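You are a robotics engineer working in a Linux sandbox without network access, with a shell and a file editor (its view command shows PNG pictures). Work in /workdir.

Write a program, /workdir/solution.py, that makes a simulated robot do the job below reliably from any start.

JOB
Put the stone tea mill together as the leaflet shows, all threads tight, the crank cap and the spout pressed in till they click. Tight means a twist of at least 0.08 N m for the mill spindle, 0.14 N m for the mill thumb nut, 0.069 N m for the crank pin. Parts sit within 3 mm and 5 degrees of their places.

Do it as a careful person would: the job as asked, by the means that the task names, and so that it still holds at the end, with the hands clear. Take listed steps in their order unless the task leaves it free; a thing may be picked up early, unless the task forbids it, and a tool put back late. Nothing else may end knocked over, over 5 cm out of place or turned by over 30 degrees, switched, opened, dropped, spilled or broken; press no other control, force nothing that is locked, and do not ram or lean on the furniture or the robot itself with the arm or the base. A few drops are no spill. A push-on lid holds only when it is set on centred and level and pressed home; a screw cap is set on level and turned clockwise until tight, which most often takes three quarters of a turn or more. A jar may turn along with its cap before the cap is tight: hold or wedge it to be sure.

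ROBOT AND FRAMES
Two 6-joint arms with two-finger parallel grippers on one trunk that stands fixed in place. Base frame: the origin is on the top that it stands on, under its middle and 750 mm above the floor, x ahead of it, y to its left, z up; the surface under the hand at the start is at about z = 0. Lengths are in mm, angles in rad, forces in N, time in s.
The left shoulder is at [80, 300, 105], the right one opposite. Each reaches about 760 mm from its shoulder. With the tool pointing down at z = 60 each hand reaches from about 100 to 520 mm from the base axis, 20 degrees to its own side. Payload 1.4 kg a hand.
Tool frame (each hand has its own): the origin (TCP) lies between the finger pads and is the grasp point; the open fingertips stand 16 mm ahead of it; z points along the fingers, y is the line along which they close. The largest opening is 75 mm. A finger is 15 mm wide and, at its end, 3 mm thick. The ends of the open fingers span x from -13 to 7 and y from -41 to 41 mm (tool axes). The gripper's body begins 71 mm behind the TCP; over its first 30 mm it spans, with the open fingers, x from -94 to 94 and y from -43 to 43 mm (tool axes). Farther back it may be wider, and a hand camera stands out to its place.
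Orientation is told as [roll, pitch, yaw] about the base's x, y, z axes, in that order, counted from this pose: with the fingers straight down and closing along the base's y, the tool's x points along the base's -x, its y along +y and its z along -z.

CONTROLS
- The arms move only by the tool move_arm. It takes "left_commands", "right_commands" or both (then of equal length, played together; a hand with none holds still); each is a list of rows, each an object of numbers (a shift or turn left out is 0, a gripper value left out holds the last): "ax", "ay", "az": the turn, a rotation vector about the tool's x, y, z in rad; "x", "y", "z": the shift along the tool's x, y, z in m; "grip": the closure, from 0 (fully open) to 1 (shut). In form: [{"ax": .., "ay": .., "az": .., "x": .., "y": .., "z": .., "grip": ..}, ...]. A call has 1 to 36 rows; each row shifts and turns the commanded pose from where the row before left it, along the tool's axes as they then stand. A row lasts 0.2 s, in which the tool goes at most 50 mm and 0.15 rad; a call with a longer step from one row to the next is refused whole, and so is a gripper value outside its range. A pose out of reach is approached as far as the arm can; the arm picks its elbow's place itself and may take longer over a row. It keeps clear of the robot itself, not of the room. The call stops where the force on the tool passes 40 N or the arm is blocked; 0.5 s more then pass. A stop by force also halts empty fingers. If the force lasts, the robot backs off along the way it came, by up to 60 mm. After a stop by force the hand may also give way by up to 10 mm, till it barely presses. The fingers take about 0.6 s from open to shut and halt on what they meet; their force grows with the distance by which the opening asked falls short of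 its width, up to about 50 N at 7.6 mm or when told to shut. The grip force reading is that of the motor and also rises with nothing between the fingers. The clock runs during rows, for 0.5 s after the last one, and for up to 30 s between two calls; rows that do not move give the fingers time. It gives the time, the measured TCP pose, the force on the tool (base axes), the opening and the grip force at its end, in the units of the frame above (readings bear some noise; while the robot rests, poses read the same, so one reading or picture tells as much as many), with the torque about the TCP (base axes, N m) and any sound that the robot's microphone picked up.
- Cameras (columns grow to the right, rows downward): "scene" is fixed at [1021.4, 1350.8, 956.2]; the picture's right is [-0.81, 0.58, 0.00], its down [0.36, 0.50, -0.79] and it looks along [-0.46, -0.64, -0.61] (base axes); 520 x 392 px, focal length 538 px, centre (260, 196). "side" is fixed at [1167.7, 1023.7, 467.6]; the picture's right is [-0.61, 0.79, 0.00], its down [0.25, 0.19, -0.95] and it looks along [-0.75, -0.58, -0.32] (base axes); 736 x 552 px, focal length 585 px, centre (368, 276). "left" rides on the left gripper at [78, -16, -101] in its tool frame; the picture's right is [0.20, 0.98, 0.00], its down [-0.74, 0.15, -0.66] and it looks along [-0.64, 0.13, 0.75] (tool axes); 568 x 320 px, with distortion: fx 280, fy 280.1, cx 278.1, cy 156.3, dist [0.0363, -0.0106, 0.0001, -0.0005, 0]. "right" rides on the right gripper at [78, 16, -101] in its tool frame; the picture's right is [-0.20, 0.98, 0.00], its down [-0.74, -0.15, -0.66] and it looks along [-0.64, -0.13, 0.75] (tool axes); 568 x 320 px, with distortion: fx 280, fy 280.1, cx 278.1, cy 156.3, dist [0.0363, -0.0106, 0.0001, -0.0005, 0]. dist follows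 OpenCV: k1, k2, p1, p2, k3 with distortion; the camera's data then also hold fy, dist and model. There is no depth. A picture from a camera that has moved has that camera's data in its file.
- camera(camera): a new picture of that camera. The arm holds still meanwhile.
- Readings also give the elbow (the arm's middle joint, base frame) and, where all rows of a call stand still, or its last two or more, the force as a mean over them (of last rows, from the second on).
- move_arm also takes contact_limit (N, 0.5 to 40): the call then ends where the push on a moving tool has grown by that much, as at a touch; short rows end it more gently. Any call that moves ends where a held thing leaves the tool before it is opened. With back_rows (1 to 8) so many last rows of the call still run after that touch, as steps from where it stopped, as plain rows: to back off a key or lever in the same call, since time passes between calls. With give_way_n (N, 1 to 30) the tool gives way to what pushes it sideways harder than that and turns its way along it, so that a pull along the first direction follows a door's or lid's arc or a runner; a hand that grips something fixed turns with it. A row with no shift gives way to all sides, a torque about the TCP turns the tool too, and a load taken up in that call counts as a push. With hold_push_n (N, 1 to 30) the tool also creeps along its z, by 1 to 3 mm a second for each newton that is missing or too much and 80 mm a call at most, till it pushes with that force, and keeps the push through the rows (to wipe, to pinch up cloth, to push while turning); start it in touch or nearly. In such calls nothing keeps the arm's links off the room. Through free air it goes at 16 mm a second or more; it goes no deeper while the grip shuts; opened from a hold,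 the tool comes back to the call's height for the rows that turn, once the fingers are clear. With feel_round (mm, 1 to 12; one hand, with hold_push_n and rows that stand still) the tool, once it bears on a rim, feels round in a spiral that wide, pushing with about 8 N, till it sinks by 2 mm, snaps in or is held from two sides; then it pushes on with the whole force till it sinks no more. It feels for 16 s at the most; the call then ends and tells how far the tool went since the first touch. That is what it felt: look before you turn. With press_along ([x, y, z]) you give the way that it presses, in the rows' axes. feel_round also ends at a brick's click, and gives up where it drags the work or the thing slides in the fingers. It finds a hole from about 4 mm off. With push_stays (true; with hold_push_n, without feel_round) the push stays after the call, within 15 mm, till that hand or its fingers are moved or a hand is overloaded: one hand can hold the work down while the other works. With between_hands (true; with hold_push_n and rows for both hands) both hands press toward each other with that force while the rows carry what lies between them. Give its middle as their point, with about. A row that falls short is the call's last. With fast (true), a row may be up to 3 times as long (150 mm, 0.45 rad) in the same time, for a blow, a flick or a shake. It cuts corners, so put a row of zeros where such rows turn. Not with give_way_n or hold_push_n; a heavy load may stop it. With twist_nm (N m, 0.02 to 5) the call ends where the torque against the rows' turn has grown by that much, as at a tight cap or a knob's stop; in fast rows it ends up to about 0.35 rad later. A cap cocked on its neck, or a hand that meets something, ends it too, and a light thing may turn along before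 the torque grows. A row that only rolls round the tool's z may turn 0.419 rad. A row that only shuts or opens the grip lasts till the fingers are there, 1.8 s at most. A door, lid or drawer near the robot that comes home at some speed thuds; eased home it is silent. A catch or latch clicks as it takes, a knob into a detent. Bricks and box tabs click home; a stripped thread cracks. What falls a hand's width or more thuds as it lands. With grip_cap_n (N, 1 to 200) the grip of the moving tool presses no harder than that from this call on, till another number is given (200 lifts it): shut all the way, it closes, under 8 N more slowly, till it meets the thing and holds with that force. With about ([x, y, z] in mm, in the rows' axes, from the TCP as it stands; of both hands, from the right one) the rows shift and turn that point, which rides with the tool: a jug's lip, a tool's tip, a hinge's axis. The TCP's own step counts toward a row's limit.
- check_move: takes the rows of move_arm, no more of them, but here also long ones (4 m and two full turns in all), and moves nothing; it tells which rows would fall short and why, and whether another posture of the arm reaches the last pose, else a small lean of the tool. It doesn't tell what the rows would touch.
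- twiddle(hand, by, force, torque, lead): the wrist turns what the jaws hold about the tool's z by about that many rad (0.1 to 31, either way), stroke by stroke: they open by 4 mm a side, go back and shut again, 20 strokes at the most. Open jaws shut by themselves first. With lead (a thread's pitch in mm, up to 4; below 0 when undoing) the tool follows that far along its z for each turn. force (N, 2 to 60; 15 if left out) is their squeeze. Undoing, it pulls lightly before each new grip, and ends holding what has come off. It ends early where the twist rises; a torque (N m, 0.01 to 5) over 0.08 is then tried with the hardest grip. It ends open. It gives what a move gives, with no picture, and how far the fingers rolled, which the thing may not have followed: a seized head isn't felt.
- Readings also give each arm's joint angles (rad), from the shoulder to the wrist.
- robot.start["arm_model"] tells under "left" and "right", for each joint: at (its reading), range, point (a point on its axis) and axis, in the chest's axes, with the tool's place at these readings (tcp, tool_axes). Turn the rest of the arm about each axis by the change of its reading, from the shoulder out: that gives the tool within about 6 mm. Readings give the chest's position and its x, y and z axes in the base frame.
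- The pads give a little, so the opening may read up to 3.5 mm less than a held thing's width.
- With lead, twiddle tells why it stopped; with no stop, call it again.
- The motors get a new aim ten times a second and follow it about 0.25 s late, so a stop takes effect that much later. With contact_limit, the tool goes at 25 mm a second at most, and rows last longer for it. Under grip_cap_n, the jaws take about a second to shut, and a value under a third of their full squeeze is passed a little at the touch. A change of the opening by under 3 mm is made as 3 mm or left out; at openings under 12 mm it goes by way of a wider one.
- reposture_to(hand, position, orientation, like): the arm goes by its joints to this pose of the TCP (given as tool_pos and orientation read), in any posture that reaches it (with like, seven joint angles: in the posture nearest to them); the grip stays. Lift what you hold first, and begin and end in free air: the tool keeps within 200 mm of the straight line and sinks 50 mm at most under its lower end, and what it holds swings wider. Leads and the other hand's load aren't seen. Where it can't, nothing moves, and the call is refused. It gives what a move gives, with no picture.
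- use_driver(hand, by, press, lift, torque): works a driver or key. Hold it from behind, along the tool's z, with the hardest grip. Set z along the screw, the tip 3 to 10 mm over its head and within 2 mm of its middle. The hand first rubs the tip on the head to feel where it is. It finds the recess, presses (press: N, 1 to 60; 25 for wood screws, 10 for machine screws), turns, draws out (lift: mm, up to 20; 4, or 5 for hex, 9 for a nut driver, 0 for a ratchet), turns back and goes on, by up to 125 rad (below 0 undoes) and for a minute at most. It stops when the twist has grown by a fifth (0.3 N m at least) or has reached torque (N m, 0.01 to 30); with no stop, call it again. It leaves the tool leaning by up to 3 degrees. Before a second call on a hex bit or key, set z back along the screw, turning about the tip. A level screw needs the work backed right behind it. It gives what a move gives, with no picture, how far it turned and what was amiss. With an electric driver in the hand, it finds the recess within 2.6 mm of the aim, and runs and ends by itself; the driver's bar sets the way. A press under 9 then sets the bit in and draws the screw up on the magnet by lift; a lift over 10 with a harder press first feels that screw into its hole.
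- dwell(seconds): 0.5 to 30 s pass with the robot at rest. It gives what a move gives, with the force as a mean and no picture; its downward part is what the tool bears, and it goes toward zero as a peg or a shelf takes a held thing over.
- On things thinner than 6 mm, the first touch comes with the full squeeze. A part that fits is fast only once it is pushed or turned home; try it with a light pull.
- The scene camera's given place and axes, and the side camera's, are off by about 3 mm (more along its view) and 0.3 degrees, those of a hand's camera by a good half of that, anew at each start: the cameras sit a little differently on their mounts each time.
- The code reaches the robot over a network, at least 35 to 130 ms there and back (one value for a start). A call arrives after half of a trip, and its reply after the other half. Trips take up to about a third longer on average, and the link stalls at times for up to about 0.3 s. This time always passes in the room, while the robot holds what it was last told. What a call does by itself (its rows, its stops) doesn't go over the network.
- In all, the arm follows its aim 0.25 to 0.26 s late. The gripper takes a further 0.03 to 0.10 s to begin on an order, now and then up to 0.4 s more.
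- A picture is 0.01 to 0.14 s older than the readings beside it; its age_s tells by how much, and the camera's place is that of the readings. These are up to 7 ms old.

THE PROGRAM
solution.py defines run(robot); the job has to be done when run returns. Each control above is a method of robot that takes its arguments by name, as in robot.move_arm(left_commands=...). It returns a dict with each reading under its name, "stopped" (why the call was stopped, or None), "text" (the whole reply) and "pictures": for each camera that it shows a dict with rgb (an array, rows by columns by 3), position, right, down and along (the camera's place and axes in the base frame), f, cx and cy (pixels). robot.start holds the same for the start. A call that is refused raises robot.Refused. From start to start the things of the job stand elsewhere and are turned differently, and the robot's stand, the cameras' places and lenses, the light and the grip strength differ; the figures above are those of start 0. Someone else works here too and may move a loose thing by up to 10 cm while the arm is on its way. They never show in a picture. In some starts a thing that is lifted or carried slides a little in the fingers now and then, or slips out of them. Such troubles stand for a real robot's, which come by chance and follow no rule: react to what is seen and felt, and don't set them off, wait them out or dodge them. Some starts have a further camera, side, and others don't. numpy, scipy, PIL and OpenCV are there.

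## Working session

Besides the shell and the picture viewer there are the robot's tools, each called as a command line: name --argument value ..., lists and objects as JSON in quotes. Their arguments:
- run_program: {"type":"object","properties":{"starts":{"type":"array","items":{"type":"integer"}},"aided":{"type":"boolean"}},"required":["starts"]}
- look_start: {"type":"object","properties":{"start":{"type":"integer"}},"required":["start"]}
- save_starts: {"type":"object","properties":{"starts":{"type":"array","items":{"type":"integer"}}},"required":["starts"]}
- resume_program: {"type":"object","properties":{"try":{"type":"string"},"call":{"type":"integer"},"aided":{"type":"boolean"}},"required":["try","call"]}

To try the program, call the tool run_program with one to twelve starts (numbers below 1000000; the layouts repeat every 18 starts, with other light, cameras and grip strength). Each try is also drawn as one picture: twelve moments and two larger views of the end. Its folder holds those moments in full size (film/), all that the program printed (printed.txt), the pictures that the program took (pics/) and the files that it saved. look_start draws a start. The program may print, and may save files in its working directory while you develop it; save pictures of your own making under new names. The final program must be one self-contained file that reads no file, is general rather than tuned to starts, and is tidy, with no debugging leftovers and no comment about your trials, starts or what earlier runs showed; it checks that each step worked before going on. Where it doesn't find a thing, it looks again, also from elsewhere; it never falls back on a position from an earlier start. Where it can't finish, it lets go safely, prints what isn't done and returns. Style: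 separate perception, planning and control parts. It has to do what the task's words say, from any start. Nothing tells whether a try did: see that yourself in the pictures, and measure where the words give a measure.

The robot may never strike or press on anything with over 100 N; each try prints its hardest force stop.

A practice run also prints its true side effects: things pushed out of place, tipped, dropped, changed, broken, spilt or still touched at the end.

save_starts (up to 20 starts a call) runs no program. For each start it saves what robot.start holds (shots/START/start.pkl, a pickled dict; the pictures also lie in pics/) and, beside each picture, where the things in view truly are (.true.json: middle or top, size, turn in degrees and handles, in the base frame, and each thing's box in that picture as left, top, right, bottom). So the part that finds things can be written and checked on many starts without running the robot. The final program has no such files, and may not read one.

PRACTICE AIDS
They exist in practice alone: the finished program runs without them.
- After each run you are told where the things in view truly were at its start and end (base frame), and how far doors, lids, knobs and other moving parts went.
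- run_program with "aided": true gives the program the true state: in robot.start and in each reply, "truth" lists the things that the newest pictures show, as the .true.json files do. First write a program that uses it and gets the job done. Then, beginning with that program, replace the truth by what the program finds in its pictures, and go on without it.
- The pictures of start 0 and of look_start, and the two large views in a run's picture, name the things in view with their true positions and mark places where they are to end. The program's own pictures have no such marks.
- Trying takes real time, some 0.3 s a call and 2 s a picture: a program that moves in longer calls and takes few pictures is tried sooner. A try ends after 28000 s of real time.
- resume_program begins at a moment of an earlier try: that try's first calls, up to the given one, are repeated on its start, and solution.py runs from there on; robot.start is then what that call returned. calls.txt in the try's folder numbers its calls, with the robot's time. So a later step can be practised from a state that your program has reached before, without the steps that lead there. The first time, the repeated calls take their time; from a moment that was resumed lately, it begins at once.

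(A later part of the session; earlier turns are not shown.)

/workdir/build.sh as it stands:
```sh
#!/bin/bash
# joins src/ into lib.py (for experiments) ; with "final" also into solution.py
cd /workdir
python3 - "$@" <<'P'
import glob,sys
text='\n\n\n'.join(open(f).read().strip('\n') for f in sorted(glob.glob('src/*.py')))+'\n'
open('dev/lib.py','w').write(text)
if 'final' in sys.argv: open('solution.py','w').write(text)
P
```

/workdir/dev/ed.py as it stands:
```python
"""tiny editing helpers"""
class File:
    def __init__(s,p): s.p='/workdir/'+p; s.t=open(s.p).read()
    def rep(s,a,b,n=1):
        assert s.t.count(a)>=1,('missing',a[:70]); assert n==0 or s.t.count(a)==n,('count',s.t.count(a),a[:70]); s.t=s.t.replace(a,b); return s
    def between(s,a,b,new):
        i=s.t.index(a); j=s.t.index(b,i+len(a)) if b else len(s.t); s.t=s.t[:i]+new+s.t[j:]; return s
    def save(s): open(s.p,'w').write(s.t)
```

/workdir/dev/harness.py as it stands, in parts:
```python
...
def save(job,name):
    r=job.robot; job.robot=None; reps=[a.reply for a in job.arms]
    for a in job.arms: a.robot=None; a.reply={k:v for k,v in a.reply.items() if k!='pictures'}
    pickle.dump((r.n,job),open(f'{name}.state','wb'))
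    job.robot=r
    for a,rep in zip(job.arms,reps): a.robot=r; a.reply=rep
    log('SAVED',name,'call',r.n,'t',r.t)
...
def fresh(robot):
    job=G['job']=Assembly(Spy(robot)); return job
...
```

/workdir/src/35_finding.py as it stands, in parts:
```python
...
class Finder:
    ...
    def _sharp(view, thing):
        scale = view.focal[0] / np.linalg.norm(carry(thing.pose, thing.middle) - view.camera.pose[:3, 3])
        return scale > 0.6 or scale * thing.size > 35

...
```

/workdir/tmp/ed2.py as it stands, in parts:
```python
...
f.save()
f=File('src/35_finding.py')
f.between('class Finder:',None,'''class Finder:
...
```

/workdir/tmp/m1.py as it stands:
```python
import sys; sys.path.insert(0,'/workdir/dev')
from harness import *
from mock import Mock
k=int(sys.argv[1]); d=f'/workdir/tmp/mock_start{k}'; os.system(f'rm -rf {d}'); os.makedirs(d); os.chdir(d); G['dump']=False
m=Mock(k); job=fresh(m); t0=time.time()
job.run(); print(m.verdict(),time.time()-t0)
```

View /workdir/tmp/a.png

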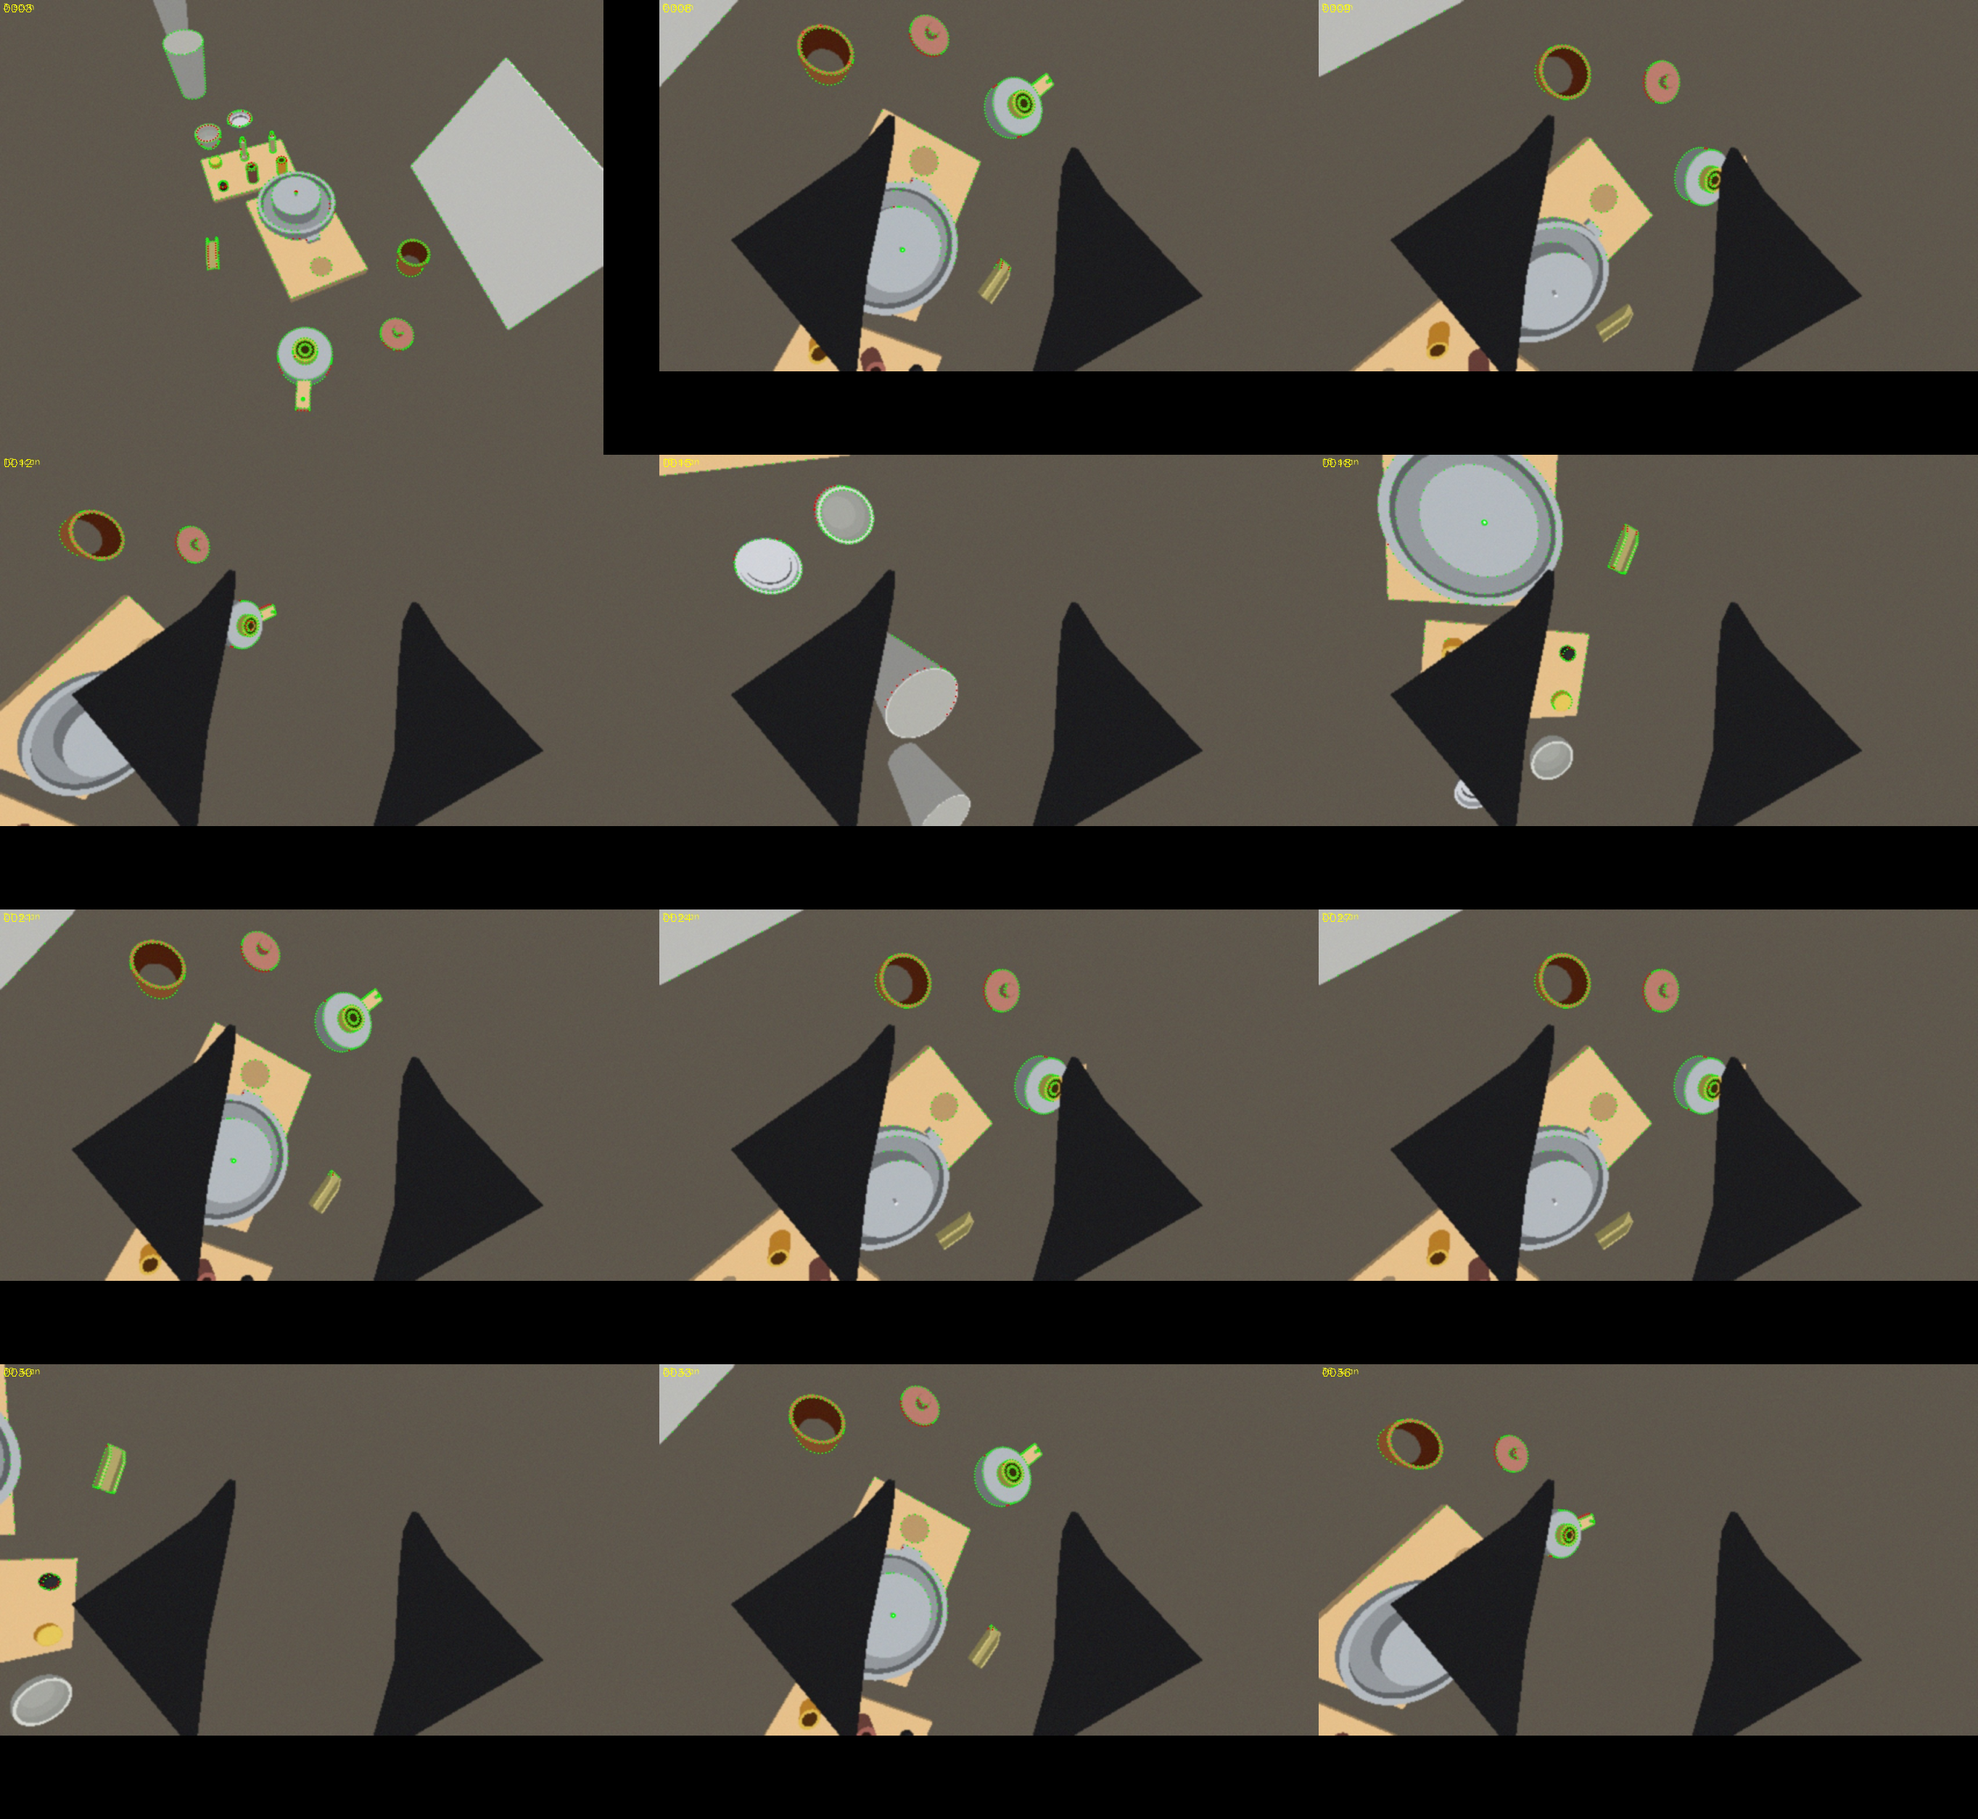

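```bash
cd /workdir; python3 - <<'P'
import sys; sys.path.insert(0,'dev')
from ed import File
File('src/35_finding.py').rep("return scale > 0.6 or scale * thing.size > 35","return scale > 0.48 or scale * thing.size > 35").save()
P
./build.sh; cat > solution.py <<'P'
import sys; sys.path.insert(0,'/workdir/dev')
from harness import *
def run(robot): fresh(robot).run()
P
cp solution.py dev/full.py
OMP_NUM_THREADS=1 python3 tmp/m1.py 5 2>&1 | tail -5; grep -c scan tmp/mock_start5/log.txt
```

```text
The mill is put together.
([], np.float64(-0.1), 604) 94.68437433242798
15
```

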